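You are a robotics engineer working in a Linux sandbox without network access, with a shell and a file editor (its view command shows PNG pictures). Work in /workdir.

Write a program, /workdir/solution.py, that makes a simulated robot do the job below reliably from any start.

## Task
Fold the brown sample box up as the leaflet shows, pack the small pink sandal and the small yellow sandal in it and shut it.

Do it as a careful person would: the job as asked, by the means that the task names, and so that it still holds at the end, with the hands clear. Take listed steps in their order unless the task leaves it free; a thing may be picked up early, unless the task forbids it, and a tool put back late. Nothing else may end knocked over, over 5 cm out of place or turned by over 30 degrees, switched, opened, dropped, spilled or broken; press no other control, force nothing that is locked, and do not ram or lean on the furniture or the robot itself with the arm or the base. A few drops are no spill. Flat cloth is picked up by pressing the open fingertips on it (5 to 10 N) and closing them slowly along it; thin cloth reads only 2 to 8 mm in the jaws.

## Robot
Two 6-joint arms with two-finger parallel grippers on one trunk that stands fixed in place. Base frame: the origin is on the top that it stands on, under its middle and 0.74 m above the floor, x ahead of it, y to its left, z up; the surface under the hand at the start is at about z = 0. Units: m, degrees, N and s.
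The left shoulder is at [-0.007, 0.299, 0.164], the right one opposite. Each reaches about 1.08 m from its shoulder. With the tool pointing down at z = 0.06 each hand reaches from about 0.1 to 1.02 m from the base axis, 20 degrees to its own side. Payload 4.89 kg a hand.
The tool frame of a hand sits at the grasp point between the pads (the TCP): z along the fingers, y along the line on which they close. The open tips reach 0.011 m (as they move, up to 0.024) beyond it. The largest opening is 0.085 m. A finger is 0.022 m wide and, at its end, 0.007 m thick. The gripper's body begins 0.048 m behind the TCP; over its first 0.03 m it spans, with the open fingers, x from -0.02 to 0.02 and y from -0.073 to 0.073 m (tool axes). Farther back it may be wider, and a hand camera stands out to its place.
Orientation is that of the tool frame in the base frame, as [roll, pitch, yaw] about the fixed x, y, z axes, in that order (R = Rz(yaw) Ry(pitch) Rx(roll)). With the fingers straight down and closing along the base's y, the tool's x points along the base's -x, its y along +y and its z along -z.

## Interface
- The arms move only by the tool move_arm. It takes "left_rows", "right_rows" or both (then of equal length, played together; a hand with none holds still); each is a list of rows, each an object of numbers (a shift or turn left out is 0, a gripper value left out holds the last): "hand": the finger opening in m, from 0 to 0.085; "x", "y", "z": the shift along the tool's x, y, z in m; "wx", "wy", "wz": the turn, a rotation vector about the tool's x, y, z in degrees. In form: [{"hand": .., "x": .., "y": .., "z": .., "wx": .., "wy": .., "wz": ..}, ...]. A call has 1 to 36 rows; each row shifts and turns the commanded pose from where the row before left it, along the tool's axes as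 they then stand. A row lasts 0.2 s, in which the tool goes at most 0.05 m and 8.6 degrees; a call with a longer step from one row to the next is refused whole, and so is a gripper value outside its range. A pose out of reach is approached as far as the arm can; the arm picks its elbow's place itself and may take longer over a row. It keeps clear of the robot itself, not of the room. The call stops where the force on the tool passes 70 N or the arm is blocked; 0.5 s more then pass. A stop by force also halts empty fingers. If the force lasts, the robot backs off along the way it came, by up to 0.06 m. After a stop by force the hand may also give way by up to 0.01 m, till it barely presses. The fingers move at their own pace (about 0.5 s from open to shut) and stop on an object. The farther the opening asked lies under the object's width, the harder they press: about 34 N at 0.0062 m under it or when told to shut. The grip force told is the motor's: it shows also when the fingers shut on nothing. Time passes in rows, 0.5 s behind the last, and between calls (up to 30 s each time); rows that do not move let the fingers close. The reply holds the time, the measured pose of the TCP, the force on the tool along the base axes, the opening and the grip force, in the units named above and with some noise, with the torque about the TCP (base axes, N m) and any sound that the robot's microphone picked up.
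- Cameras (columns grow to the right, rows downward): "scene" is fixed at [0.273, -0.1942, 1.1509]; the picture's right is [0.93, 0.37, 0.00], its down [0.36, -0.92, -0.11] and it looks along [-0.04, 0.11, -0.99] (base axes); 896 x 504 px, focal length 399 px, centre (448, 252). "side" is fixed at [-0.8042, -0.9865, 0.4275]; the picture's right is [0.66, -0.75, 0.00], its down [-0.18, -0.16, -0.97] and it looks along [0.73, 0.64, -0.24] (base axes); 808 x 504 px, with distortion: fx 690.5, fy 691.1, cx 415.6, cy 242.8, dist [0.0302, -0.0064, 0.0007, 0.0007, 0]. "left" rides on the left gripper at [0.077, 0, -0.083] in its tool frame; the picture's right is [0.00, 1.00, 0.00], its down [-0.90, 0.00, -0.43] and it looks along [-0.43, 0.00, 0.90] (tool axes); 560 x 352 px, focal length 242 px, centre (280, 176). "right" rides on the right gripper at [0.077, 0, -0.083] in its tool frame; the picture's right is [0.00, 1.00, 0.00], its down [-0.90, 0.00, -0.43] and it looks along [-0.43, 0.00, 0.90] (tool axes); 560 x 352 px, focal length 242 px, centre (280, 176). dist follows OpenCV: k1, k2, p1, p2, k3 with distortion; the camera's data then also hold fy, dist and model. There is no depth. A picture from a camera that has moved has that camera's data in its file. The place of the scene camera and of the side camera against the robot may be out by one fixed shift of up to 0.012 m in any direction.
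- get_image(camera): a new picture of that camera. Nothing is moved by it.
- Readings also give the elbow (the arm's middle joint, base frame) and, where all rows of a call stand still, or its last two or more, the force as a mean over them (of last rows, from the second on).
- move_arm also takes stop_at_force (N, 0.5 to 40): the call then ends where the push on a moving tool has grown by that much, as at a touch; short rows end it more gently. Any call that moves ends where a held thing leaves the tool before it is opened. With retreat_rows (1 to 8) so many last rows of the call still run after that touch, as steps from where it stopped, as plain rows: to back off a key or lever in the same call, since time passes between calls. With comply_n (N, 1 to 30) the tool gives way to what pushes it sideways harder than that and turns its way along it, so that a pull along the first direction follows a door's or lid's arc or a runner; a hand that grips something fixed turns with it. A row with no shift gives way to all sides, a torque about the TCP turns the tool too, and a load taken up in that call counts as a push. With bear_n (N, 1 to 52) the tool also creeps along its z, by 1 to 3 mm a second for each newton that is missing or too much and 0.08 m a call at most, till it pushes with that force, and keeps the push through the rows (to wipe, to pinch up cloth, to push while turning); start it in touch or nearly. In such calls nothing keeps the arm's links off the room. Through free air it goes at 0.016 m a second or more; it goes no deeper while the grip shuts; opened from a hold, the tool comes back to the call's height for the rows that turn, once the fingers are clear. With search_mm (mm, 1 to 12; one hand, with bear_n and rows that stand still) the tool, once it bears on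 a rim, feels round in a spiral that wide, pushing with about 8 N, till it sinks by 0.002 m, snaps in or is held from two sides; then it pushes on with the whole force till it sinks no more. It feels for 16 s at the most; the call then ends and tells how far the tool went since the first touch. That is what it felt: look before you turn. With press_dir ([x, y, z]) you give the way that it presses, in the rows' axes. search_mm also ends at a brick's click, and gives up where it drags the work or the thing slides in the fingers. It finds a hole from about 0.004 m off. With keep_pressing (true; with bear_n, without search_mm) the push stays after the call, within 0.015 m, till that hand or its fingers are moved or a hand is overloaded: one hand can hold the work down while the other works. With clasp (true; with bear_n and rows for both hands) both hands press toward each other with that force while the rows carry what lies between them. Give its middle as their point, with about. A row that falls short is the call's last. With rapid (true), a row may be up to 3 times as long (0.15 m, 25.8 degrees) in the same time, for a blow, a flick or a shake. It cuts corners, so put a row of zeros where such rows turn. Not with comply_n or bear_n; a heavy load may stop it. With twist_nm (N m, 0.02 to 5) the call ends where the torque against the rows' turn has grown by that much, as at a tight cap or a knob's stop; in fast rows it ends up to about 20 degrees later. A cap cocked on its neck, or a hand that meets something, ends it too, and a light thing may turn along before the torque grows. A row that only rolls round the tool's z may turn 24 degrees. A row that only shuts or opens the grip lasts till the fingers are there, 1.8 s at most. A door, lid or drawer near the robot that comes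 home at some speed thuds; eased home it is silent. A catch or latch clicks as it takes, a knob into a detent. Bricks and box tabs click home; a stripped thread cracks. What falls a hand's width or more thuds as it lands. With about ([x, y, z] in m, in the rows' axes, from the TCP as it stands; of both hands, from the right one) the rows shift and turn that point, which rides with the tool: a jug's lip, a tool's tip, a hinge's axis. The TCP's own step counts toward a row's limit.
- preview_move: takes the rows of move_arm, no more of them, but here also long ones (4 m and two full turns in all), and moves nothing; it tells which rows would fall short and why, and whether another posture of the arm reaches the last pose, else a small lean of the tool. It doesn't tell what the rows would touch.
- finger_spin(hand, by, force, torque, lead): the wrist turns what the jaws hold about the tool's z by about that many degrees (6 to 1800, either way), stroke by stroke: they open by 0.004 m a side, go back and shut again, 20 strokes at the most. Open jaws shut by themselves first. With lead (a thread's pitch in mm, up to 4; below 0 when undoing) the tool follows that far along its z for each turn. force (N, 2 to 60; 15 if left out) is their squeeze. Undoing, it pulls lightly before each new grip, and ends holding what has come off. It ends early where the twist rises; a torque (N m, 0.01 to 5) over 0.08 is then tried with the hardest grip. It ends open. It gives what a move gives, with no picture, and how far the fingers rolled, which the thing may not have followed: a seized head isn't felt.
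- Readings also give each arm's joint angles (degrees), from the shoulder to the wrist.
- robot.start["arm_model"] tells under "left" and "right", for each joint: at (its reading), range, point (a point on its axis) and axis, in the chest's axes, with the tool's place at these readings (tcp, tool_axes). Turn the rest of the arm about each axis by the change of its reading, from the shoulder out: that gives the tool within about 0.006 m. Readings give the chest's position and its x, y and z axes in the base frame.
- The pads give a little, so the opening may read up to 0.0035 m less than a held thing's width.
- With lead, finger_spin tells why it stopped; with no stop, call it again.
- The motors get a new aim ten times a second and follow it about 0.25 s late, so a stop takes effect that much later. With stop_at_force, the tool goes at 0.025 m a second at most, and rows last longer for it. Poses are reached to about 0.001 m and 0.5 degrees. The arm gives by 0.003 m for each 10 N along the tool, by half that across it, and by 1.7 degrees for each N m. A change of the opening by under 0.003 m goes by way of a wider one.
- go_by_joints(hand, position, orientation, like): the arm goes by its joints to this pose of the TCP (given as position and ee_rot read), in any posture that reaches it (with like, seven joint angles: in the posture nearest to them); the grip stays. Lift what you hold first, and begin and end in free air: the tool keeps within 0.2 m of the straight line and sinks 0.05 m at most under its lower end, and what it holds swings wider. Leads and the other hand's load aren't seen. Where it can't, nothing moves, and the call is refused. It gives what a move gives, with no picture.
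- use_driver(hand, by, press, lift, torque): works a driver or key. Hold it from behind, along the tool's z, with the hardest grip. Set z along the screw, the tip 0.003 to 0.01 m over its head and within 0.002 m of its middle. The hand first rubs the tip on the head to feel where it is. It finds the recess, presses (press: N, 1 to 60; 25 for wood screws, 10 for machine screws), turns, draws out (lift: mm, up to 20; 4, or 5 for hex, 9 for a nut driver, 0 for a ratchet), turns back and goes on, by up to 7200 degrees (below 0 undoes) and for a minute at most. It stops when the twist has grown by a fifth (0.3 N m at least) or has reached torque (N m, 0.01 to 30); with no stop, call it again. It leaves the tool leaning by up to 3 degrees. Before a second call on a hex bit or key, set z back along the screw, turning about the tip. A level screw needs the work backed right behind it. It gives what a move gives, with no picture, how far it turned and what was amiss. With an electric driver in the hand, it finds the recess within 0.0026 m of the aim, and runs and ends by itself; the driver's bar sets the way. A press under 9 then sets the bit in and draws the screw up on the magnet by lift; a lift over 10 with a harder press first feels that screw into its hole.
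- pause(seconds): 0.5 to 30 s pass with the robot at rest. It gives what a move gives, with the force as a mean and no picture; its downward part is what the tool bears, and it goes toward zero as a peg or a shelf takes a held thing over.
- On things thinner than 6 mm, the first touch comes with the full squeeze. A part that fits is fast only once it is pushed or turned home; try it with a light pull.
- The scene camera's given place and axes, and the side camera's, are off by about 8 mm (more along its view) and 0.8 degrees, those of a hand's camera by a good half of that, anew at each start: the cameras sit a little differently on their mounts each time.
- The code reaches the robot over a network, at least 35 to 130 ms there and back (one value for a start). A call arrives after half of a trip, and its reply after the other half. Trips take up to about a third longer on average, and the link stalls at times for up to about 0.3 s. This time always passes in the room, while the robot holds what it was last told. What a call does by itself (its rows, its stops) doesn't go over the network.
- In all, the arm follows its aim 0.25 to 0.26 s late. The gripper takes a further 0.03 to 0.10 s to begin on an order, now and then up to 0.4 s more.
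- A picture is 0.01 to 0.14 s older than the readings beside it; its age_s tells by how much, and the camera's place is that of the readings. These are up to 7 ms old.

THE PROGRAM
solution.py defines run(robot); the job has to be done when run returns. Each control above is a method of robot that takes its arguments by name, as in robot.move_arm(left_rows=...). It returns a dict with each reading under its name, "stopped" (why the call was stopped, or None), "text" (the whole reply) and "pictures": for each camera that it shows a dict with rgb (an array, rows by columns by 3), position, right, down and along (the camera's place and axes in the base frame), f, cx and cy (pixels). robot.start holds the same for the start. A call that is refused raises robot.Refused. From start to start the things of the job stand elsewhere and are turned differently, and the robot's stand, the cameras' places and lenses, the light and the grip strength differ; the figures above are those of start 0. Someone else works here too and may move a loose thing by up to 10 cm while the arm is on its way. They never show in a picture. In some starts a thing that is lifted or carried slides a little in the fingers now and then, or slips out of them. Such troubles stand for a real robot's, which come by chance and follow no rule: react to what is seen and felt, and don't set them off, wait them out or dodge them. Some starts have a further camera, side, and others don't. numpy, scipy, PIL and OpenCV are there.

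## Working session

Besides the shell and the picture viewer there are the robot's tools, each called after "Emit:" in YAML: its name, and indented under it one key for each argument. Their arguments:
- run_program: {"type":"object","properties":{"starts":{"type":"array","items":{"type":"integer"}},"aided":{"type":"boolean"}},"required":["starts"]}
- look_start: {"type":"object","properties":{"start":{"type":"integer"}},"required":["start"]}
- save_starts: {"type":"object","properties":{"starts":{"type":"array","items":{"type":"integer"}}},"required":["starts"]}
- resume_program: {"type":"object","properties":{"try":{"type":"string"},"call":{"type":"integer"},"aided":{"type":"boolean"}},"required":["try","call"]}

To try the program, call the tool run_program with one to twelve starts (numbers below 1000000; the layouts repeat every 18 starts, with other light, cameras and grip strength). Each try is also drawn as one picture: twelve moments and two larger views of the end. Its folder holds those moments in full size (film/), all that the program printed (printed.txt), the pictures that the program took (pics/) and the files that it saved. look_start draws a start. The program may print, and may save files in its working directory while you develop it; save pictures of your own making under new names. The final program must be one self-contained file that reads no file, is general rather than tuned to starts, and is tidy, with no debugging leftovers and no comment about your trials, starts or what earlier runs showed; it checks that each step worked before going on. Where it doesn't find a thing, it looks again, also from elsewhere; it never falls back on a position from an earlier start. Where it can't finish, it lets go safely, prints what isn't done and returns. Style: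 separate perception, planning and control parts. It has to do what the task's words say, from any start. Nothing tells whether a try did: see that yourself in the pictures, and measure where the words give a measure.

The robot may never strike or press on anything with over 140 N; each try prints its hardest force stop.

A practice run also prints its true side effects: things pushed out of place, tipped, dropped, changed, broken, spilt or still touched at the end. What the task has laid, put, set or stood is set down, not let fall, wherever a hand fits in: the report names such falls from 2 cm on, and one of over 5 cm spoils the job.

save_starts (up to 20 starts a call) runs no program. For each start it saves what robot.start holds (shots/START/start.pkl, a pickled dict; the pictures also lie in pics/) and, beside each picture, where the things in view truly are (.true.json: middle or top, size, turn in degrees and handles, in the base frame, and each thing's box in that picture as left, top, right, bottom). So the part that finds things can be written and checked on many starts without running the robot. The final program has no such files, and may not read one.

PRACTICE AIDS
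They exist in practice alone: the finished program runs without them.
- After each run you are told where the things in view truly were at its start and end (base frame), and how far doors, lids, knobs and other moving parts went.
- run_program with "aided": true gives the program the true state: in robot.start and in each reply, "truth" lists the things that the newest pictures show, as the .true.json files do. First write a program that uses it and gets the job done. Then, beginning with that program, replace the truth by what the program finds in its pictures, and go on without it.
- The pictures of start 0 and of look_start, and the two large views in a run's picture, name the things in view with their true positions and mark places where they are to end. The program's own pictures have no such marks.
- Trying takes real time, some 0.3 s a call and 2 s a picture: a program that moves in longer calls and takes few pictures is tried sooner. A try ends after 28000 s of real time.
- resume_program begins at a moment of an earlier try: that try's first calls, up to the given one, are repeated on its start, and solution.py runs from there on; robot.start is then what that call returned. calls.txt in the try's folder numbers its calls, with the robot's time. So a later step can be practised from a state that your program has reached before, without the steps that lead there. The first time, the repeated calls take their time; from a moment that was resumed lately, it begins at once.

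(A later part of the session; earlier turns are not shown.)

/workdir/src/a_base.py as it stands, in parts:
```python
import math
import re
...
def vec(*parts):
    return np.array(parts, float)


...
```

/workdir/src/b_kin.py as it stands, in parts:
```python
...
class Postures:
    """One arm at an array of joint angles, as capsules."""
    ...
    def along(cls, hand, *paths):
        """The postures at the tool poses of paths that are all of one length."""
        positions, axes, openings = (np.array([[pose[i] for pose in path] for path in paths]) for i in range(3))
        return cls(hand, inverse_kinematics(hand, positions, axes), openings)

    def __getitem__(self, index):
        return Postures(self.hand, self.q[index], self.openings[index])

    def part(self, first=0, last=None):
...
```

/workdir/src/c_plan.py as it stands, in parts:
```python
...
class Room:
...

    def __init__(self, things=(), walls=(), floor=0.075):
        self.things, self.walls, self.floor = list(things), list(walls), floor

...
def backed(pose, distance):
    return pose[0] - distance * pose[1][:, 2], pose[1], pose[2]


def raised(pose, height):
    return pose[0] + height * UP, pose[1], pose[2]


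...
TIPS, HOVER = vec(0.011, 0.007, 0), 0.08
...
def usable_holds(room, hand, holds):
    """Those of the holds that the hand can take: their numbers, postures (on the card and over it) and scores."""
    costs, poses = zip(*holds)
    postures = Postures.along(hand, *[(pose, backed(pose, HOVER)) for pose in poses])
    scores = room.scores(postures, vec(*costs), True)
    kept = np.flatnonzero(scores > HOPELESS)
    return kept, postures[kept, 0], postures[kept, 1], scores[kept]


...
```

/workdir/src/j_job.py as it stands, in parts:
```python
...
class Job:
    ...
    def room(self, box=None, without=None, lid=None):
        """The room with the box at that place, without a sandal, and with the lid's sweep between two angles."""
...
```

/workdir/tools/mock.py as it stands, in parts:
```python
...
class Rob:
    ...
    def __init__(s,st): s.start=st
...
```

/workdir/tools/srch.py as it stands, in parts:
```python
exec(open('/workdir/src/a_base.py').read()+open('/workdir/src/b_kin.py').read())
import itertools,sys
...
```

```bash
cd /workdir; python3 - <<'P'
def sub(f,a,b):
    s=open(f).read(); assert a in s,(f,a); open(f,'w').write(s.replace(a,b))
sub('src/c_plan.py','''    postures = Postures.along(hand, *[(pose, backed(pose, HOVER)) for pose in poses])
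    scores = room.scores(postures, vec(*costs), True)
''','''    postures = Postures.along(hand, *[(pose, backed(pose, HOVER), raised(pose, 0.012)) for pose in poses])
    scores = np.minimum(room.scores(postures[:, :1], vec(*costs)), room.scores(postures[:, 1:], vec(*costs), True))
''')
sub('src/c_plan.py','''    def __init__(self, things''','''    def __init__(self, things''')
sub('src/b_kin.py','''        return Postures(self.hand, self.q[index], self.openings[index])
''','''        some = copy.copy(self)
        vars(some).update({name: values[index] for name, values in vars(self).items() if name != "hand"})
        return some
''')
sub('src/a_base.py','import math','import copy\nimport math')
P
time python3 tools/mock.py > v/mock.txt; grep -v "^turn an ear\|^find\|^  carry (200,-135\|^fold the flap\|^roll\|^raise\|^  carry (1[569]" v/mock.txt | cut -c1-180
```

```text
== 0
fold the left  t40
  transfer (193,66,-149) 8 (('left', (180, 0, 0)), '(45,150,-150)') 22 0.0s {l4} {l4} 18l17 18l17 {r53l33}
fold the right t88 8r12 {l25}
  carry (145,-122,-4) 4l5 {r44l8}
fold the left  t317 26l4 {r13l13}
fold the right t369 17r5 {l12}
pack the yello t434
  transfer (45,150,-150) 2 (('left', (0, 0, -9)), '(215,-109,127)') 4 0.1s {r39l11} {l11}
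pack the pink  t460
  transfer (58,243,25) -35 None 2 0.0s
  transfer (58,243,25) -5 (('left', (180, -34, 9)), '(45,150,0)') 24 0.1s {l12} {l4}
pack the pink  t476
  transfer (45,150,0) 0 (('left', (0, 0, 0)), '(163,-148,128)') 2 0.1s {l25} {l17}
shut the lid t496 4l1 4l1 {l13r13l22 3s}
Trouble with the step 'shut the lid': no room to tuck the flap in
DONE t524 203 33s
== 1
fold the left  t40
  transfer (143,78,-32) 8 (('left', (180, 0, 0)), '(45,135,-180)') 13 0.0s {l20} {l19} 18r11 18r11 {r32l25}
fold the right t88 8r12 {r23l14}
  carry (145,-122,-4) 4l5 {r44l8}
fold the left  t322 26l4 {r13l13}
fold the right t373 17r5 {l7}
pack the yello t437
  transfer (45,135,-180) 2 (('left', (0, 0, -9)), '(215,-109,127)') 4 0.1s {r39l12} {l8}
pack the pink  t463
  transfer (107,219,37) -17 (('left', (0, 0, 9)), '(164,-148,127)') 2 0.1s {l13} {l12}
shut the lid t480 4l1 4l1 {r16l13}
Trouble with the step 'shut the lid': no room to tuck the flap in
DONE t503 193 30s
== 2
fold the left  t41
  transfer (154,43,-4) 8 (('left', (180, 0, 0)), '(45,120,30)') 19 0.0s {l24} {l5} 4l14 4l14 {r24l11}
fold the right t83 8r12 {l2}
  carry (145,-122,-4) 4l5 {r44l8}
fold the left  t304 26l4 {r13l13}
fold the right t355 17r5 {l4}
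pack the yello t418
  transfer (45,120,30) 2 (('left', (180, 0, 9)), '(216,-112,-52)') 4 0.1s {r37l12} {l11}
pack the pink  t444
  transfer (132,197,99) -35 None 2 0.1s
  transfer (132,197,99) 1 (('left', (180, -34, 0)), '(45,135,-180)') 24 0.1s {l21} {l38}
pack the pink  t468
  transfer (45,135,-180) 0 (('left', (0, 17, 0)), '(166,-155,127)') 2 0.1s {l26} {l11}
shut the lid t488 4l9 4l9 {l13r13l22 3s}
Trouble with the step 'shut the lid': no room to tuck the flap in
DONE t516 202 32s
== 3
fold the left  t40
  transfer (138,55,-23) 8 (('left', (180, 0, 0)), '(315,120,90)') 19 0.0s {l22} {l15} 18r17 {l38}
  DRAG (134,-193,-21) 24r19 {l5r27}
fold the right t97 8r12 {r23l25}
  carry (145,-122,-4) 4l5 {r44l8}
fold the left  t332 26l4 {r14l13}
fold the right t383 17r5 {l4}
pack the yello t446
  transfer (315,120,90) 3 (('right', (180, 0, 0)), '(221,-116,126)') 4 0.1s {l14r12} {r6}
pack the pink  t466
  transfer (102,170,-8) -4 (('left', (0, 17, 0)), '(166,-156,126)') 2 0.1s {r18l26} {l18}
shut the lid t491 4l25 4l25 {l13r13l21 3s}
Trouble with the step 'shut the lid': no room to tuck the flap in
DONE t519 199 28s
== 4
fold the left  t42
  transfer (106,99,-174) 8 (('left', (180, 0, 0)), '(315,120,90)') 23 0.0s {l3} {l33} 24r19 24r19 {r31l31}
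fold the right t90 8r12 {r25l19}
  carry (145,-122,-4) 4l5 {r44l8}
fold the left  t324 26l4 {r14l13}
fold the right t375 17r5 {l4}
pack the yello t438
  transfer (315,120,90) 3 (('right', (180, 0, 0)), '(163,-152,128)') 4 0.1s {l14r12} {r8}
pack the pink  t458
  transfer (38,195,5) -3 (('left', (0, 0, 9)), '(212,-110,-52)') 2 0.1s {r19l23} {l9}
shut the lid t482 4l1 4l1 {r17l34}
Trouble with the step 'shut the lid': no room to tuck the flap in
DONE t509 192 28s
== 5
fold the left  t40
  transfer (203,69,-21) 8 (('left', (180, 0, 0)), '(300,120,-30)') 18 0.0s {l21} {l3} 26r17 26r17 {r31l7}
fold the right t81 8r12 {r3}
  carry (145,-122,-4) 4l5 {r44l8}
fold the left  t301 26l4 {r13l13}
fold the right t354 17r5 {l12}
pack the yello t419
  transfer (300,120,-30) 3 (('right', (180, 0, 0)), '(215,-112,126)') 4 0.0s {l14r27} {r21}
pack the pink  t444
  transfer (68,202,-75) -4 (('left', (0, 17, 0)), '(162,-152,127)') 2 0.1s {r18l14} {l22}
shut the lid t468 4l1 4l1 {r24l13}
Trouble with the step 'shut the lid': no room to tuck the flap in
DONE t493 191 25s
== 6
fold the left  t40
  transfer (262,76,-1) 8 (('left', (180, 0, 0)), '(300,135,-180)') 17 0.0s {l25} {l24} 24l15 {l9}
  DRAG (143,-214,88) 24l15 {l5r33}
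fold the right t94 8r12 {l25r13}
  carry (145,-122,-4) 4l5 {r44l8}
fold the left  t323 26l4 {r12l13}
fold the right t373 17r5 {l4}
pack the yello t436
  transfer (300,135,-180) 3 (('right', (180, 0, 0)), '(219,-113,127)') 4 0.1s {l14r8} {r7}
pack the pink  t455
  transfer (73,209,-63) -9 (('left', (0, 17, 0)), '(166,-152,127)') 2 0.1s {r18l16} {l23}
shut the lid t480 4l1 4l1 {r25l12}
Trouble with the step 'shut the lid': no room to tuck the flap in
DONE t504 197 25s
== 7
fold the left  t39
  transfer (113,90,-78) 8 (('left', (180, 0, 0)), '(45,135,-120)') 16 0.0s {l13} {l6} 20l3 20l3 {r28l29}
fold the right t83 8r12 {l15r11}
  carry (145,-122,-4) 4l5 {r44l8}
fold the left  t308 26l4 {r12l13}
fold the right t358 17r5 {l4}
pack the yello t422
  transfer (45,135,-120) 2 (('left', (180, 0, -9)), '(219,-113,127)') 4 0.0s {r38l12} {l15}
pack the pink  t448
  transfer (91,222,-2) -14 (('left', (180, 34, 9)), '(166,-152,127)') 2 0.1s {l32} {l34}
shut the lid t474 4l1 4l1 {r17l36}
Trouble with the step 'shut the lid': no room to tuck the flap in
DONE t502 193 28s
== 8
fold the left  t39
  transfer (103,128,-9) 8 (('left', (180, 0, 0)), '(45,150,-150)') 23 0.0s {l23} {l18}
  transfer (133,50,0) 8 (('left', (180, 0, 0)), '(300,120,-30)') 23 0.0s {l20} {l4} 17l17 17l17 {r37l17}
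fold the right t105 8r12 {l25}
  carry (145,-122,-4) 4l5 {r44l8}
fold the left  t330 26l4 {r13l13}
fold the right t383 17r5 {l12}
pack the yello t448
  transfer (300,120,-30) 3 (('right', (180, 0, 0)), '(214,-113,127)') 4 0.0s {l14r27} {r21}
pack the pink  t473
  transfer (45,150,-150) -5 (('left', (0, 0, 0)), '(164,-152,127)') 2 0.1s {r18l9} {l12}
shut the lid t494 4l9 4l9 {l13r13l21 2s}
Trouble with the step 'shut the lid': no room to tuck the flap in
DONE t522 202 23s
== 9
fold the left  t40
  transfer (210,25,-12) 8 (('left', (180, 0, 0)), '(375,135,30)') 20 0.0s {l22} {l6} 20l16 20l16 {r57l13}
fold the right t89 7r12 {l2}
  transfer (143,131,178) 8 (('left', (180, 0, 0)), '(45,150,-150)') 20 0.0s {l7} {l5} 30l0 30l0 {r32l6}
  carry (145,-122,-4) 4l5 {r44l8}
fold the left  t326 26l4 {r13l13}
fold the right t377 17r5 {l4}
pack the yello t440
  transfer (375,135,30) 3 (('right', (180, 0, 0)), '(214,-113,127)') 4 0.0s {l14r19} {r13}
pack the pink  t463
  transfer (45,150,-150) -5 (('left', (0, 0, 0)), '(164,-152,127)') 2 0.1s {r18l9} {l12}
shut the lid t484 4l9 4l9 {l13r13l21 3s}
Trouble with the step 'shut the lid': no room to tuck the flap in
DONE t511 202 24s
== 10
fold the left  t40
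  transfer (133,50,0) 8 (('left', (180, 0, 0)), '(315,120,90)') 23 0.0s {l24} {l13} 24l19 24l19 {r36l7}
fold the right t86 8r12 {l13r20}
  carry (145,-122,-4) 4l5 {r44l8}
fold the left  t317 26l4 {r13l13}
fold the right t369 17r5 {l7}
pack the yello t432
  transfer (315,120,90) 3 (('right', (180, 0, 0)), '(164,-155,127)') 4 0.1s {l14r12} {r8}
pack the pink  t452
  transfer (20,171,-126) 0 (('left', (180, 0, 0)), '(217,-114,-53)') 2 0.1s {r18l19} {l11}
shut the lid t475 4l9 4l9 {r14l12}
Trouble with the step 'shut the lid': no room to tuck the flap in
DONE t497 193 23s
== 11
fold the left  t41
  transfer (196,82,2) 8 (('left', (180, 0, 0)), '(150,150,0)') 23 0.0s {l23} {l2} 19l6 19l6 {r27l11}
fold the right t82 8r12 {l15r5}
  carry (145,-122,-4) 4l5 {r44l8}
fold the left  t311 26l4 {r13l13}
fold the right t363 17r5 {l12}
pack the yello t428
  transfer (150,150,0) 3 (('right', (0, 0, 0)), '(164,-155,127)') 4 0.1s {l14r8} {r31}
pack the pink  t451
  transfer (42,202,-178) -8 (('left', (0, 34, 0)), '(217,-114,127)') 2 0.1s {r9l9} {l12}
shut the lid t470 4l9 4l9 {r14l13}
Trouble with the step 'shut the lid': no room to tuck the flap in
DONE t493 192 26s
== 12
fold the left  t38
  transfer (211,113,2) 8 (('left', (180, 0, 0)), '(45,150,-150)') 19 0.0s {l26} {l21} 18l15 18l15 {r29l32}
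fold the right t89 7r12 {l23}
  carry (145,-122,-4) 4l5 {r44l8}
fold the left  t314 26l4 {r14l13}
fold the right t365 17r5 {l4}
pack the yello t428
  transfer (45,150,-150) 2 (('left', (180, 0, -9)), '(214,-110,127)') 4 0.1s {r39l14} {l11}
pack the pink  t455
  transfer (216,194,172) -35 None 2 0.0s
  transfer (216,194,172) -20 (('left', (180, 34, -18)), '(45,165,-60)') 24 0.1s {l8} {l19}
pack the pink  t472
  transfer (45,165,-60) -2 (('right', (0, 17, 0)), '(160,-151,127)') 2 0.1s {l9r19} {r24}
shut the lid t496 4l1 4l1 {r8l22}
Trouble with the step 'shut the lid': no room to tuck the flap in
DONE t519 201 26s
== 13
fold the left  t40
  transfer (133,50,0) 8 (('left', (180, 0, 0)), '(375,135,30)') 21 0.0s {l24} {l6} 26r9 {l29}
  DRAG (205,-222,1) 25r9 {l23r31}
fold the right t99 7r12 {r25}
  carry (145,-122,-4) 4l5 {r44l8}
fold the left  t330 26l4 {r14l13}
fold the right t383 17r5 {l12}
pack the yello t448
  transfer (375,135,30) 3 (('right', (180, 0, 0)), '(165,-149,126)') 4 0.1s {l14r19} {r13}
pack the pink  t470
  transfer (104,170,-73) 0 (('left', (180, 0, 0)), '(218,-112,-53)') 2 0.1s {r19l9} {l8}
shut the lid t491 4l1 4l1 {r15l12}
Trouble with the step 'shut the lid': no room to tuck the flap in
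DONE t513 197 28s
== 14
fold the left  t40
  transfer (184,43,-8) 8 (('left', (180, 0, 0)), '(150,150,0)') 23 0.0s {l23} {l3} 24l18 24l18 {r31l10}
fold the right t83 8r12 {l13r5}
  carry (145,-122,-4) 4l5 {r44l8}
fold the left  t311 26l4 {r13l13}
fold the right t363 17r5 {l12}
pack the yello t428
  transfer (150,150,0) 3 (('right', (0, 0, 0)), '(218,-113,128)') 4 0.1s {l14r7} {r31}
pack the pink  t452
  transfer (53,178,76) -35 None 2 0.1s
  transfer (53,178,76) 5 (('left', (180, -17, 0)), '(45,135,-180)') 24 0.1s {l10} {l34}
pack the pink  t473
  transfer (45,135,-180) -3 (('left', (0, 0, 0)), '(165,-152,128)') 2 0.1s {r10l25} {l9}
shut the lid t495 4l9 4l9 {l13r13l21 3s}
Trouble with the step 'shut the lid': no room to tuck the flap in
DONE t522 202 31s
== 15
fold the left  t42
  transfer (132,32,17) 8 (('left', (0, 0, 0)), '(375,135,30)') 22 0.0s {l4} {l6} 19r19 19r19 {r32l21}
fold the right t84 7r12 {r26l14}
  carry (145,-122,-4) 4l5 {r44l8}
fold the left  t318 26l4 {r13l13}
fold the right t369 17r5 {l4}
pack the yello t432
  transfer (375,135,30) 3 (('right', (180, 0, 0)), '(217,-111,128)') 4 0.0s {l14r19} {r13}
pack the pink  t455
  transfer (56,183,-45) -9 (('left', (180, 34, 0)), '(166,-151,128)') 2 0.1s {r18l8} {l27}
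shut the lid t478 4l9 4l9 {r19l38}
Trouble with the step 'shut the lid': no room to tuck the flap in
DONE t508 194 25s
== 16
fold the left  t41
  transfer (171,72,-11) 8 (('left', (180, 0, 0)), '(150,135,0)') 21 0.0s {l22} {l2} 18l14 {l25}
  DRAG (77,-163,-11) 18l14 {l26r58l18 4s}
fold the right t108 8r12 {l3}
  carry (145,-122,-4) 4l5 {r43l15}
Trouble with the step 'roll the front wall in': no room to press the tabs home
Trouble with the step 'roll the front wall in': no room to press the tabs home
Trouble with the step 'roll the front wall in': no room to press the tabs home
Trouble with the step 'roll the front wall in': no room to press the tabs home
Trouble with the step 'roll the front wall in': no room to press the tabs home
FAILED roll the front wall in
== 17
fold the left  t41
  transfer (156,5,15) 8 (('left', (180, 0, 0)), '(300,120,-30)') 23 0.0s {l26} {l6} 24r19 24r19 {r31l14}
fold the right t85 8r12 {r3}
  carry (145,-122,-4) 4l5 {r44l8}
fold the left  t308 26l4 {r13l13}
fold the right t360 17r5 {l12}
pack the yello t425
  transfer (300,120,-30) 3 (('right', (180, 0, 0)), '(165,-149,126)') 4 0.0s {l14r27} {r21}
pack the pink  t451
  transfer (59,162,145) -3 (('left', (180, -17, 0)), '(216,-111,-54)') 2 0.1s {r19l27} {l21}
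shut the lid t477 4l9 4l9 {r12l12}
Trouble with the step 'shut the lid': no room to tuck the flap in
DONE t499 191 21s
real	4m1.618s
user	6m51.118s
sys	0m59.352s
```

```bash
cd /workdir; wc -l src/*.py; cat src/a_base.py src/a_things.py
```

```text
   81 src/a_base.py
   89 src/a_things.py
  270 src/a_vision.py
  147 src/b_kin.py
  240 src/c_plan.py
   56 src/d_view.py
  222 src/e_fold.py
   76 src/f_pack.py
  134 src/i_ctrl.py
  470 src/j_job.py
   82 src/z_dev.py
 1867 total
import copy
import math
import re

import cv2
import numpy as np
from scipy import ndimage, optimize
from scipy.spatial.transform import Rotation

# ----------------------------------------------------------------------------------------------
# Geometry
# ----------------------------------------------------------------------------------------------

UP = np.array([0.0, 0.0, 1.0])
HANDS = ("left", "right")
OTHER = {"left": "right", "right": "left"}


def vec(*parts):
    return np.array(parts, float)


def unit(v):
    v = np.asarray(v, float)
    return v / math.sqrt(v @ v)


def dots(a, b):
    return (a * b).sum(-1)


def cross(a, b):
    return vec(a[1] * b[2] - a[2] * b[1], a[2] * b[0] - a[0] * b[2], a[0] * b[1] - a[1] * b[0])


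def sind(angle):
    return math.sin(math.radians(angle))


def cosd(angle):
    return math.cos(math.radians(angle))


def wrap(angle):
    return (angle + 180.0) % 360.0 - 180.0


def heading(angle):
    return vec(cosd(angle), sind(angle), 0.0)


def azimuth(v):
    return math.degrees(math.atan2(v[1], v[0]))


def turn(axis, angle):
    x, y, z = unit(axis)
    k = np.array([[0, -z, y], [z, 0, -x], [-y, x, 0]])
    return np.eye(3) + sind(angle) * k + (1 - cosd(angle)) * (k @ k)


def frame(z, x):
    """Tool axes with the fingers along z and the camera side as near to x as can be."""
    z = unit(z)
    x = unit(x - z * (x @ z))
    return np.column_stack([x, cross(z, x), z])


def pointing_down(yaw, lean=0.0, toward=0.0):
    """Fingers down, camera side at azimuth yaw, the wrist leaning toward another azimuth."""
    return turn(heading(toward + 90), lean) @ frame(-UP, heading(yaw))


def steps(first, last, size):
    return np.linspace(first, last, max(1, math.ceil(abs(last - first) / size - 1e-9)) + 1)[1:]

def grid_over(low, counts, cell):
    """Places on the table, from the low corner on."""
    return np.stack(np.meshgrid(*(first + cell * np.arange(count) for first, count in zip(low, counts)), [0.0],
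                                indexing="ij"), -1)[:, :, 0]


# ----------------------------------------------------------------------------------------------
# The box and the sandals
# ----------------------------------------------------------------------------------------------

CARD = 0.003
HALF_U, HALF_V, WALL, RIM = 0.1015, 0.0865, 0.058, 0.061
EAR_V, EAR = 0.083, 0.06
INNER_V, INNER = 0.151, 0.056
LID_V, LID, FLAP_V, FLAP = -0.145, 0.1625, -0.3075, 0.05
WING_U, WING = 0.097, 0.0495
WING_OUTLINE = [(0.005, 0), (0.009, 0.012), (0.021, 0.025), (0.04, 0.038), (0.059, WING), (0.137, WING), (0.159, 0)]
EAR_OUTLINE = [(0, 0.003), (EAR, 0.003), (EAR, 0.047), (0.042, 0.057), (0, 0.057)]

COLOURS = ("pink", "yellow")
SOLE, SOLE_TOP = np.array([(-67, 0), (-62, 12), (-51, 18), (-20, 20), (6, 24), (28, 26), (44, 23), (58, 12), (68, -4), (68, -17),
                           (60, -22), (36, -26), (20, -26), (4, -20), (-13, -13), (-34, -19), (-50, -19), (-62, -12)]) / 1000, 0.011


class Failed(Exception):
    """A step that can't be done or didn't work."""


class Place:
    """A place and turn on the table. Of the box, u runs to its left side and v to its front wall; of a sandal, u to its toe."""

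    def __init__(self, x, y, angle):
        self.origin, self.angle = vec(x, y, 0.0), wrap(angle)
        self.u, self.v = heading(angle), heading(angle + 90)
        self.axes = np.column_stack([self.u, self.v, UP])

    def at(self, u, v, z=0.0):
        return self.origin + u * self.u + v * self.v + z * UP

    def local(self, points):
        return (points - self.origin) @ self.axes

    def near(self, other, distance, angle):
        return np.linalg.norm(other.origin - self.origin) < distance and abs(wrap(other.angle - self.angle)) < angle


def mirrored(half):
    return half + [(-u, v) for u, v in half[::-1]]


def blank():
    """The flat blank: for each convex panel its parent, a point of its crease, the way out from there, and its outline."""
    panels = {
        "base": (None, (0, 0), (0, 1), mirrored([(HALF_U, -HALF_V), (HALF_U, HALF_V)])),
        "front": ("base", (0, HALF_V), (0, 1), mirrored([(0.103, HALF_V), (0.103, 0.1445)])),
        "top": ("front", (0, 0.1445), (0, 1), mirrored([(0.103, 0.1445), (0.099, INNER_V)])),
        "inner": ("top", (0, INNER_V), (0, 1), mirrored([(0.099, INNER_V), (0.096, INNER_V + INNER)])),
        "back": ("base", (0, -HALF_V), (0, -1), mirrored([(0.103, -HALF_V), (0.103, LID_V)])),
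        "lid": ("back", (0, LID_V), (0, -1), mirrored([(WING_U, LID_V), (WING_U, FLAP_V)])),
        "flap": ("lid", (0, FLAP_V), (0, -1), mirrored([(0.092, FLAP_V), (0.081, FLAP_V - FLAP)])),
    }
    for s in (1, -1):
        inner, outer = s * HALF_U, s * (HALF_U + WALL)
        panels["side", s] = ("base", (inner, 0), (s, 0), [(inner, -EAR_V), (outer, -EAR_V), (outer, EAR_V), (inner, EAR_V)])
        panels["wing", s] = ("lid", (s * WING_U, 0), (s, 0), [(s * (WING_U + out), LID_V - far) for far, out in WING_OUTLINE])
        for e in (1, -1):
            panels["ear", s, e] = (("side", s), (0, e * EAR_V), (0, e),
                                   [(s * (HALF_U + up), e * (EAR_V + far)) for far, up in EAR_OUTLINE])
    return panels


PANELS = blank()
CREASES = list(PANELS)[1:]
SLABS = [np.array([(u, v, z) for u, v in panel[3] for z in (0, CARD)]) for panel in PANELS.values()]
FLAT = dict.fromkeys(CREASES, 0.0)


def panel_frames(box, angles):
    """For each panel, the turn and the shift that take it from the flat blank to where it is."""
    frames = {"base": (box.axes, box.origin)}
    for name in CREASES:
        parent, hinge, out, _ = PANELS[name]
        fold, hinge = turn(vec(out[1], -out[0], 0), angles[name]), vec(*hinge, CARD / 2)
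        axes, origin = frames[parent]
        frames[name] = (axes @ fold, origin + axes @ (hinge - fold @ hinge))
    return np.array([axes for axes, _ in frames.values()]), np.array([origin for _, origin in frames.values()])


def off_blank(box, points):
    """How far the points lie outside the flat blank."""
    u, v, _ = np.moveaxis(box.local(points), -1, 0)
    return np.min([np.max([abs(u) - half, v - front, back - v], 0) for half, back, front in (
        (HALF_U + WALL, FLAP_V, EAR_V + EAR), (HALF_U, FLAP_V - FLAP, INNER_V + INNER))], 0)
```

```bash
cd /workdir; cat src/a_vision.py
```

```text
# ----------------------------------------------------------------------------------------------
# Perception
# ----------------------------------------------------------------------------------------------

CAMERAS = ("scene", "left", "right")
MOUNT_DOUBT = np.array([(0.008, 0.008, 0.016, 0.8, 0.8, 0.8, 0.3), *[(0.004, 0.004, 0.009, 0.4, 0.4, 0.4, 0.3)] * 2])
WORK_AREA = (vec(-0.06, -0.45), vec(0.42, 0.38))


def lookup(image, pixels):
    """The image's values at the pixels; zero beyond its border."""
    flat = pixels.astype(np.float32).reshape(len(pixels), -1, 2)
    return cv2.remap(image, flat, None, cv2.INTER_LINEAR).reshape(pixels.shape[:-1])


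class View:
    """A picture, sorted by colour, with its camera. The mount holds that camera's shift, turn and edge bias."""

    def __init__(self, name, picture, mounts):
        self.camera, self.mounts = CAMERAS.index(name), mounts
        self.position = vec(*picture["position"])
        self.axes = frame(vec(*picture["along"]), vec(*picture["right"]))
        self.focal, self.centre = picture["f"], vec(picture["cx"], picture["cy"]) - 0.5
        rgb = cv2.GaussianBlur(np.asarray(picture["rgb"], np.float32), (0, 0), 0.8) + 4
        self.red, self.blue = (np.log(rgb[..., i] / rgb[..., 1]) for i in (0, 2))
        self.light = rgb[..., 1]
        self.card = self.where((self.red > 0.06) & (self.red < 0.5) & (self.blue < -0.16) & (self.blue > -0.7))
        self.green = self.where((self.red < -0.13) & (self.blue < -0.02))
        self.straps = {"pink": self.where((self.red > 0.17) & (self.blue > -0.04)),
                       "yellow": self.where((self.red > -0.05) & (self.red < 0.4) & (self.blue < -0.6))}
        self.warm = self.where(self.red > 0)

    def where(self, condition):
        return (condition & (self.light > 22)).astype(np.float32)

    def in_camera(self, points, mounts=None):
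        mount = (self.mounts if mounts is None else mounts)[self.camera]
        return ((points - self.position) @ self.axes - mount[:3]) @ Rotation.from_rotvec(mount[3:6], degrees=True).as_matrix()

    def pixels(self, points, mounts=None):
        local = self.in_camera(points, mounts)
        return self.centre + self.focal * local[..., :2] / np.maximum(local[..., 2:], 0.02)

    def sample(self, image, points):
        return lookup(image, self.pixels(points))


def outline(view, frames):
    """Points along the box's outline in the view: their panel, place in the blank, pixel and outward direction."""
    hulls, samples = [], []
    for panel, (slab, axes, origin) in enumerate(zip(SLABS, *frames)):
        corners = view.pixels(slab @ axes.T + origin)
        first = cv2.convexHull(corners.astype(np.float32), returnPoints=False).ravel()
        second = np.roll(first, -1)
        edges = corners[second] - corners[first]
        lengths = np.hypot(*edges.T) + 1e-9
        normals = edges[:, ::-1] * vec(1, -1) / lengths[:, None]
        hulls.append((normals, dots(normals, corners[first])))
        for a, b, length, normal in zip(slab[first], slab[second], lengths, normals):
            count = int(min(length / 4, np.linalg.norm(b - a) / 0.005))
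            samples += [(panel, *(a + (b - a) * (i + 0.5) / count), *normal) for i in range(count)]
    samples = np.array(samples)
    panels, spots, normals = samples[:, 0].astype(int), samples[:, 1:4], samples[:, 4:]
    points = placed(frames, panels, spots)
    pixels = view.pixels(points)
    probes = pixels + vec(0, 4, -2.5)[:, None, None] * normals
    apart = np.min([(probes @ sides.T - offsets).max(-1) for sides, offsets in hulls], 0)
    kept = (apart[0] > -0.05) & (apart[1] > 2.5) & (apart[2] < -0.5) & (view.in_camera(points)[:, 2] > 0.05)
    kept &= ((pixels > 0) & (pixels < view.light.shape[::-1])).all(1)
    return panels[kept], spots[kept], pixels[kept], normals[kept]


def placed(frames, panels, spots):
    return np.einsum("nij,nj->ni", frames[0][panels], spots) + frames[1][panels]


def card_edges(view, pixels, normals, reach):
    """How far out from each pixel the card gives way to the green ground; not a number where that isn't seen."""
    offsets = np.arange(-reach - 3, reach + 4.0)
    line = pixels[:, None] + offsets[:, None] * normals[:, None]
    red, card, green = lookup(view.red, line) + 0.05, lookup(view.card, line) > 0.7, lookup(view.green, line) > 0.7
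    before, after = red[:, 3:-4], red[:, 4:-3]
    found = (before > 0) & (after <= 0) & (card[:, 1:-6] | card[:, :-7]) & (green[:, 6:-1] | green[:, 7:])
    places = np.where(found, offsets[3:-4] + before / np.maximum(before - after, 1e-6), np.inf)
    nearest = places[np.arange(len(places)), np.argmin(np.abs(places), 1)]
    return np.where(np.isfinite(nearest), nearest, np.nan)


class Fit:
    """The box's place and crease angles that make its outline agree with the views.

    The state holds x, y, the turn and the creases' angles, and with calibrate also the cameras' mounts."""

    def __init__(self, views, box, angles, loose=(), calibrate=False):
        self.views, self.size = views, 3 + len(CREASES)
        self.state = self.expected = vec(*box.origin[:2], box.angle, *[angles[crease] for crease in CREASES])
        self.doubt = vec(0.01, 0.01, 3, *[15 if crease in loose else 4 if abs(angles[crease]) > 8 else 0.7 for crease in CREASES])
        if calibrate:
            self.state, self.doubt = np.append(self.state, views[0].mounts), np.append(self.doubt, MOUNT_DOUBT)
            self.expected = np.append(self.expected, 0 * MOUNT_DOUBT)
        self.refine(*(0.02, 0.012) * calibrate, 0.012, 0.007, 0.004, 0.003)
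        self.box, self.angles = self.unpacked(self.state)
        self.agreed, self.denied = self.votes()
        self.merit = self.agreed - self.denied
        self.plausible = self.agreed > max(40, 5 * self.denied)
        self.sound = self.plausible and (self.spread[:3] < (0.0012, 0.0012, 0.6)).all()

    @staticmethod
    def unpacked(state):
        return Place(*state[:3]), dict(zip(CREASES, state[3:]))

    def frames(self, state):
        return panel_frames(*self.unpacked(state))

    def mounts(self, state):
        return state[self.size:].reshape(3, -1) if len(state) > self.size else self.views[0].mounts

    def matches(self, reach):
        for view in self.views:
            panels, spots, pixels, normals = outline(view, self.frames(self.state))
            if len(panels):
                pixel = np.median(view.in_camera(placed(self.frames(self.state), panels, spots))[:, 2]) / view.focal
                span = int(np.clip(reach / pixel, 3, 25))
                out = card_edges(view, pixels, normals, span)
                seen = ~np.isnan(out)
                yield view, panels[seen], spots[seen], (pixels + out[:, None] * normals)[seen], normals[seen], span

    def misses(self, state, matches):
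        frames, mounts = self.frames(state), self.mounts(state)
        return np.concatenate([np.zeros(0)] + [
            dots(view.pixels(placed(frames, panels, spots), mounts) - pixels, normals) + mounts[view.camera, 6]
            for view, panels, spots, pixels, normals, _ in matches])

    def refine(self, *reaches):
        """Finds the edges within each reach of the outline in turn, and moves the outline onto them."""
        for reach in reaches:
            matches = list(self.matches(reach))
            misses = self.misses(self.state, matches)
            slopes = np.column_stack([(self.misses(self.state + 0.01 * step, matches) - misses) / 0.01
                                      for step in np.diag(self.doubt)])
            spans = np.concatenate([np.zeros(0)] + [np.full(len(match[1]), match[-1]) for match in matches])
            offset, change = (self.state - self.expected) / self.doubt, np.zeros(len(self.state))
            for share in (1.0, 0.5, 0.3, 0.2, 0.2):
                weights = 0.3 / (1 + ((misses + slopes @ change) / (share * spans)) ** 2) ** 2
                covariance = np.linalg.inv(slopes.T * weights @ slopes + np.eye(len(change)))
                change = -covariance @ (slopes.T @ (weights * misses) + offset)
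            self.state = self.state + change * self.doubt
            self.spread = np.sqrt(np.diag(covariance)) * self.doubt
            self.views[0].mounts[:] = self.mounts(self.state)

    def votes(self):
        """At how many points of the outline the views bear it out, and at how many they don't."""
        agreed = denied = 0
        for view in self.views:
            _, _, pixels, normals = outline(view, self.frames(self.state))
            if len(pixels):
                met = np.abs(card_edges(view, pixels, normals, 3)) < 2
                wrong = (lookup(view.green, pixels - 2.5 * normals) > 0.7) | (lookup(view.card, pixels + 3 * normals) > 0.7)
                agreed, denied = agreed + met.sum(), denied + (wrong & ~met).sum()
        return agreed, denied


def best_place(layers, low, high, angles, cell):
    """The place between low and high, and the turn, at which a pattern meets the most evidence.

    Each layer has points of the pattern, their weights, and a function that gives the evidence at places in the room."""
    margin = math.ceil(max(np.hypot(*points[:, :2].T).max() for points, _, _ in layers) / cell) + 1
    nx, ny = np.ceil((high - low) / cell).astype(int) + 1
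    grid, terms = grid_over(low - margin * cell, (nx + 2 * margin, ny + 2 * margin), cell), []
    for points, weights, evidence in layers:
        maps = {height: evidence(grid + height * UP) for height in set(points[:, 2])}
        terms += [maps[height] * np.float32(weight) for height, weight in zip(points[:, 2], weights + np.zeros(len(points)))]
    points, best = np.concatenate([layer[0] for layer in layers]), (-np.inf,)
    for angle in angles:
        total = np.zeros((nx, ny), np.float32)
        for term, (i, j, _) in zip(terms, np.rint(points @ turn(UP, angle).T / cell).astype(int) + margin):
            total += term[i:i + nx, j:j + ny]
        i, j = np.unravel_index(np.argmax(total), total.shape)
        best = max(best, (total[i, j], low[0] + cell * i, low[1] + cell * j, angle))
    return Place(*best[1:])


def search_box(views, angles, low, high, turns):
    """Roughly where the box lies: card on its panels and none round it."""
    frames, inside, around = panel_frames(Place(0, 0, 0), angles), [], []
    shadows = [cv2.convexHull((slab @ axes.T + origin)[:, :2].astype(np.float32)) for slab, axes, origin in zip(SLABS, *frames)]
    for panel, axes, origin in zip(PANELS.values(), *frames):
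        corners = np.array([(*corner, CARD) for corner in panel[3]]) @ axes.T + origin
        for a, b in zip(corners, np.roll(corners, -1, 0)):
            out = unit(cross(b - a, axes[:, 2]))
            out *= np.sign(out @ (a - corners.mean(0)))
            for share in np.arange(0.008, np.linalg.norm(b - a), 0.02):
                point = a + share * unit(b - a)
                free = [far for far in (0.008, 0.025) if all(
                    cv2.pointPolygonTest(shadow, tuple((point + far * out)[:2]), True) < -0.004 for shadow in shadows)]
                around += [point + far * out for far in free]
                inside += [point - far * out for far in free or (0.01,)]
    points = np.array(inside + around)
    points[:, 2] = np.round(points[:, 2] / 0.02) * 0.02

    def evidence(places):
        return sum(view.sample(view.card - view.green, places) for view in views)

    return best_place([(points, np.repeat([1.0, -1.0], [len(inside), len(around)]), evidence)], low, high, turns, 0.006)


def track_box(views, box, angles, guesses):
    """The best fit near the box's last place, or farther off; each guess tells angles that the creases may have now."""
    loose = {crease for guess in guesses for crease in guess}
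    guesses = [{**angles, **guess} for guess in guesses]
    fits = [Fit(views, box, guess, loose) for guess in guesses]
    if not any(fit.plausible for fit in fits):
        place = search_box(views, guesses[0], box.origin[:2] - 0.14, box.origin[:2] + 0.14, box.angle + np.arange(-60, 61, 4))
        fits += [Fit(views, place, guess, loose) for guess in guesses]
    return max(fits, key=lambda fit: fit.merit)


ON_STRAPS = np.array([(u, v, z) for u in (0.01, 0.016, 0.022, 0.037, 0.042, 0.047)
                      for v, z in ((0, 0.028), (0.009, 0.028), (-0.009, 0.028), (0.018, 0.022), (-0.018, 0.022))])
OFF_STRAPS = np.array([(u, v, 0.028) for u in (-0.006, 0.001, 0.03, 0.055, 0.062) for v in (0, 0.009, -0.009)]
                      + [(u, v, 0.022) for u in (0.01, 0.022, 0.037, 0.047) for v in (0.029, -0.029)])


def search_sandal(views, colour, low, high):
    """The sandal's place, by its straps and its sole's outline; None if no view shows it."""
    along = np.roll(SOLE, -1, 0) - np.roll(SOLE, 1, 0)
    outward = along[:, ::-1] * vec(-1, 1) / np.hypot(*along.T)[:, None]

    def straps(places):
        return sum(view.sample(view.straps[colour], places) for view in views)

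    def sole(places):
        return sum(view.sample(view.warm, places) for view in views)

    sandal = Place(0, 0, 0)
    for cell, turns in ((0.004, np.arange(0, 360, 10)), (0.001, np.arange(-12, 13, 1.5))):
        rim = np.array([(*point, SOLE_TOP) for side in (-1, 1) for point in SOLE + side * (cell + 0.001) * outward])
        sandal = best_place([(ON_STRAPS, 1.0, straps), (OFF_STRAPS, -0.7, straps), (rim, np.repeat([0.6, -0.6], len(SOLE)), sole)],
                            low, high, sandal.angle + turns, cell)
        low, high = sandal.origin[:2] - 0.008, sandal.origin[:2] + 0.008
    for view in views:
        on, off = (view.sample(view.straps[colour], points @ sandal.axes.T + sandal.origin).mean() for points in (ON_STRAPS, OFF_STRAPS))
        if on - off > 0.4:
            return sandal
    return None


def find_heaps(views, box, sandals):
    """Domes (two ends, radius) over whatever else stands on the table ahead of the robot."""
    cell = 0.01
    grid = grid_over((0.17, -0.72), (46, 110), cell)

    def open_to(view, height):
        ground = view.position + (grid + height * UP - view.position) * view.position[2] / (view.position[2] - height)
        known = [(off_blank(box, ground) < cell) & (view.sample(view.card, ground) > 0.5)]
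        known += [(np.abs(sandal.local(ground)) < (0.08, 0.04, 1)).all(-1) for sandal in sandals]
        return np.any(known, 0) | (view.sample(view.green * (view.red > -0.6), ground) > 0.5)

    free = np.all([np.any([open_to(view, height) for view in views], 0) for height in (0.0, 0.04)], 0)
    patches, _ = ndimage.label(free)
    depth = cell * (ndimage.distance_transform_edt(patches != np.argmax(np.bincount(patches[free]))) - 0.5)
    left, domes = depth.copy(), []
    while left.max() > 0.012 and len(domes) < 30:
        spot = np.unravel_index(np.argmax(left), left.shape)
        top = min(0.6 * depth[spot], 0.15 - depth[spot])
        domes.append((grid[spot] + min(0.0, top) * UP, grid[spot] + top * UP, depth[spot]))
        left[np.linalg.norm(grid - grid[spot], axis=-1) + depth < 1.2 * depth[spot] + 0.02] = 0
    return domes
```

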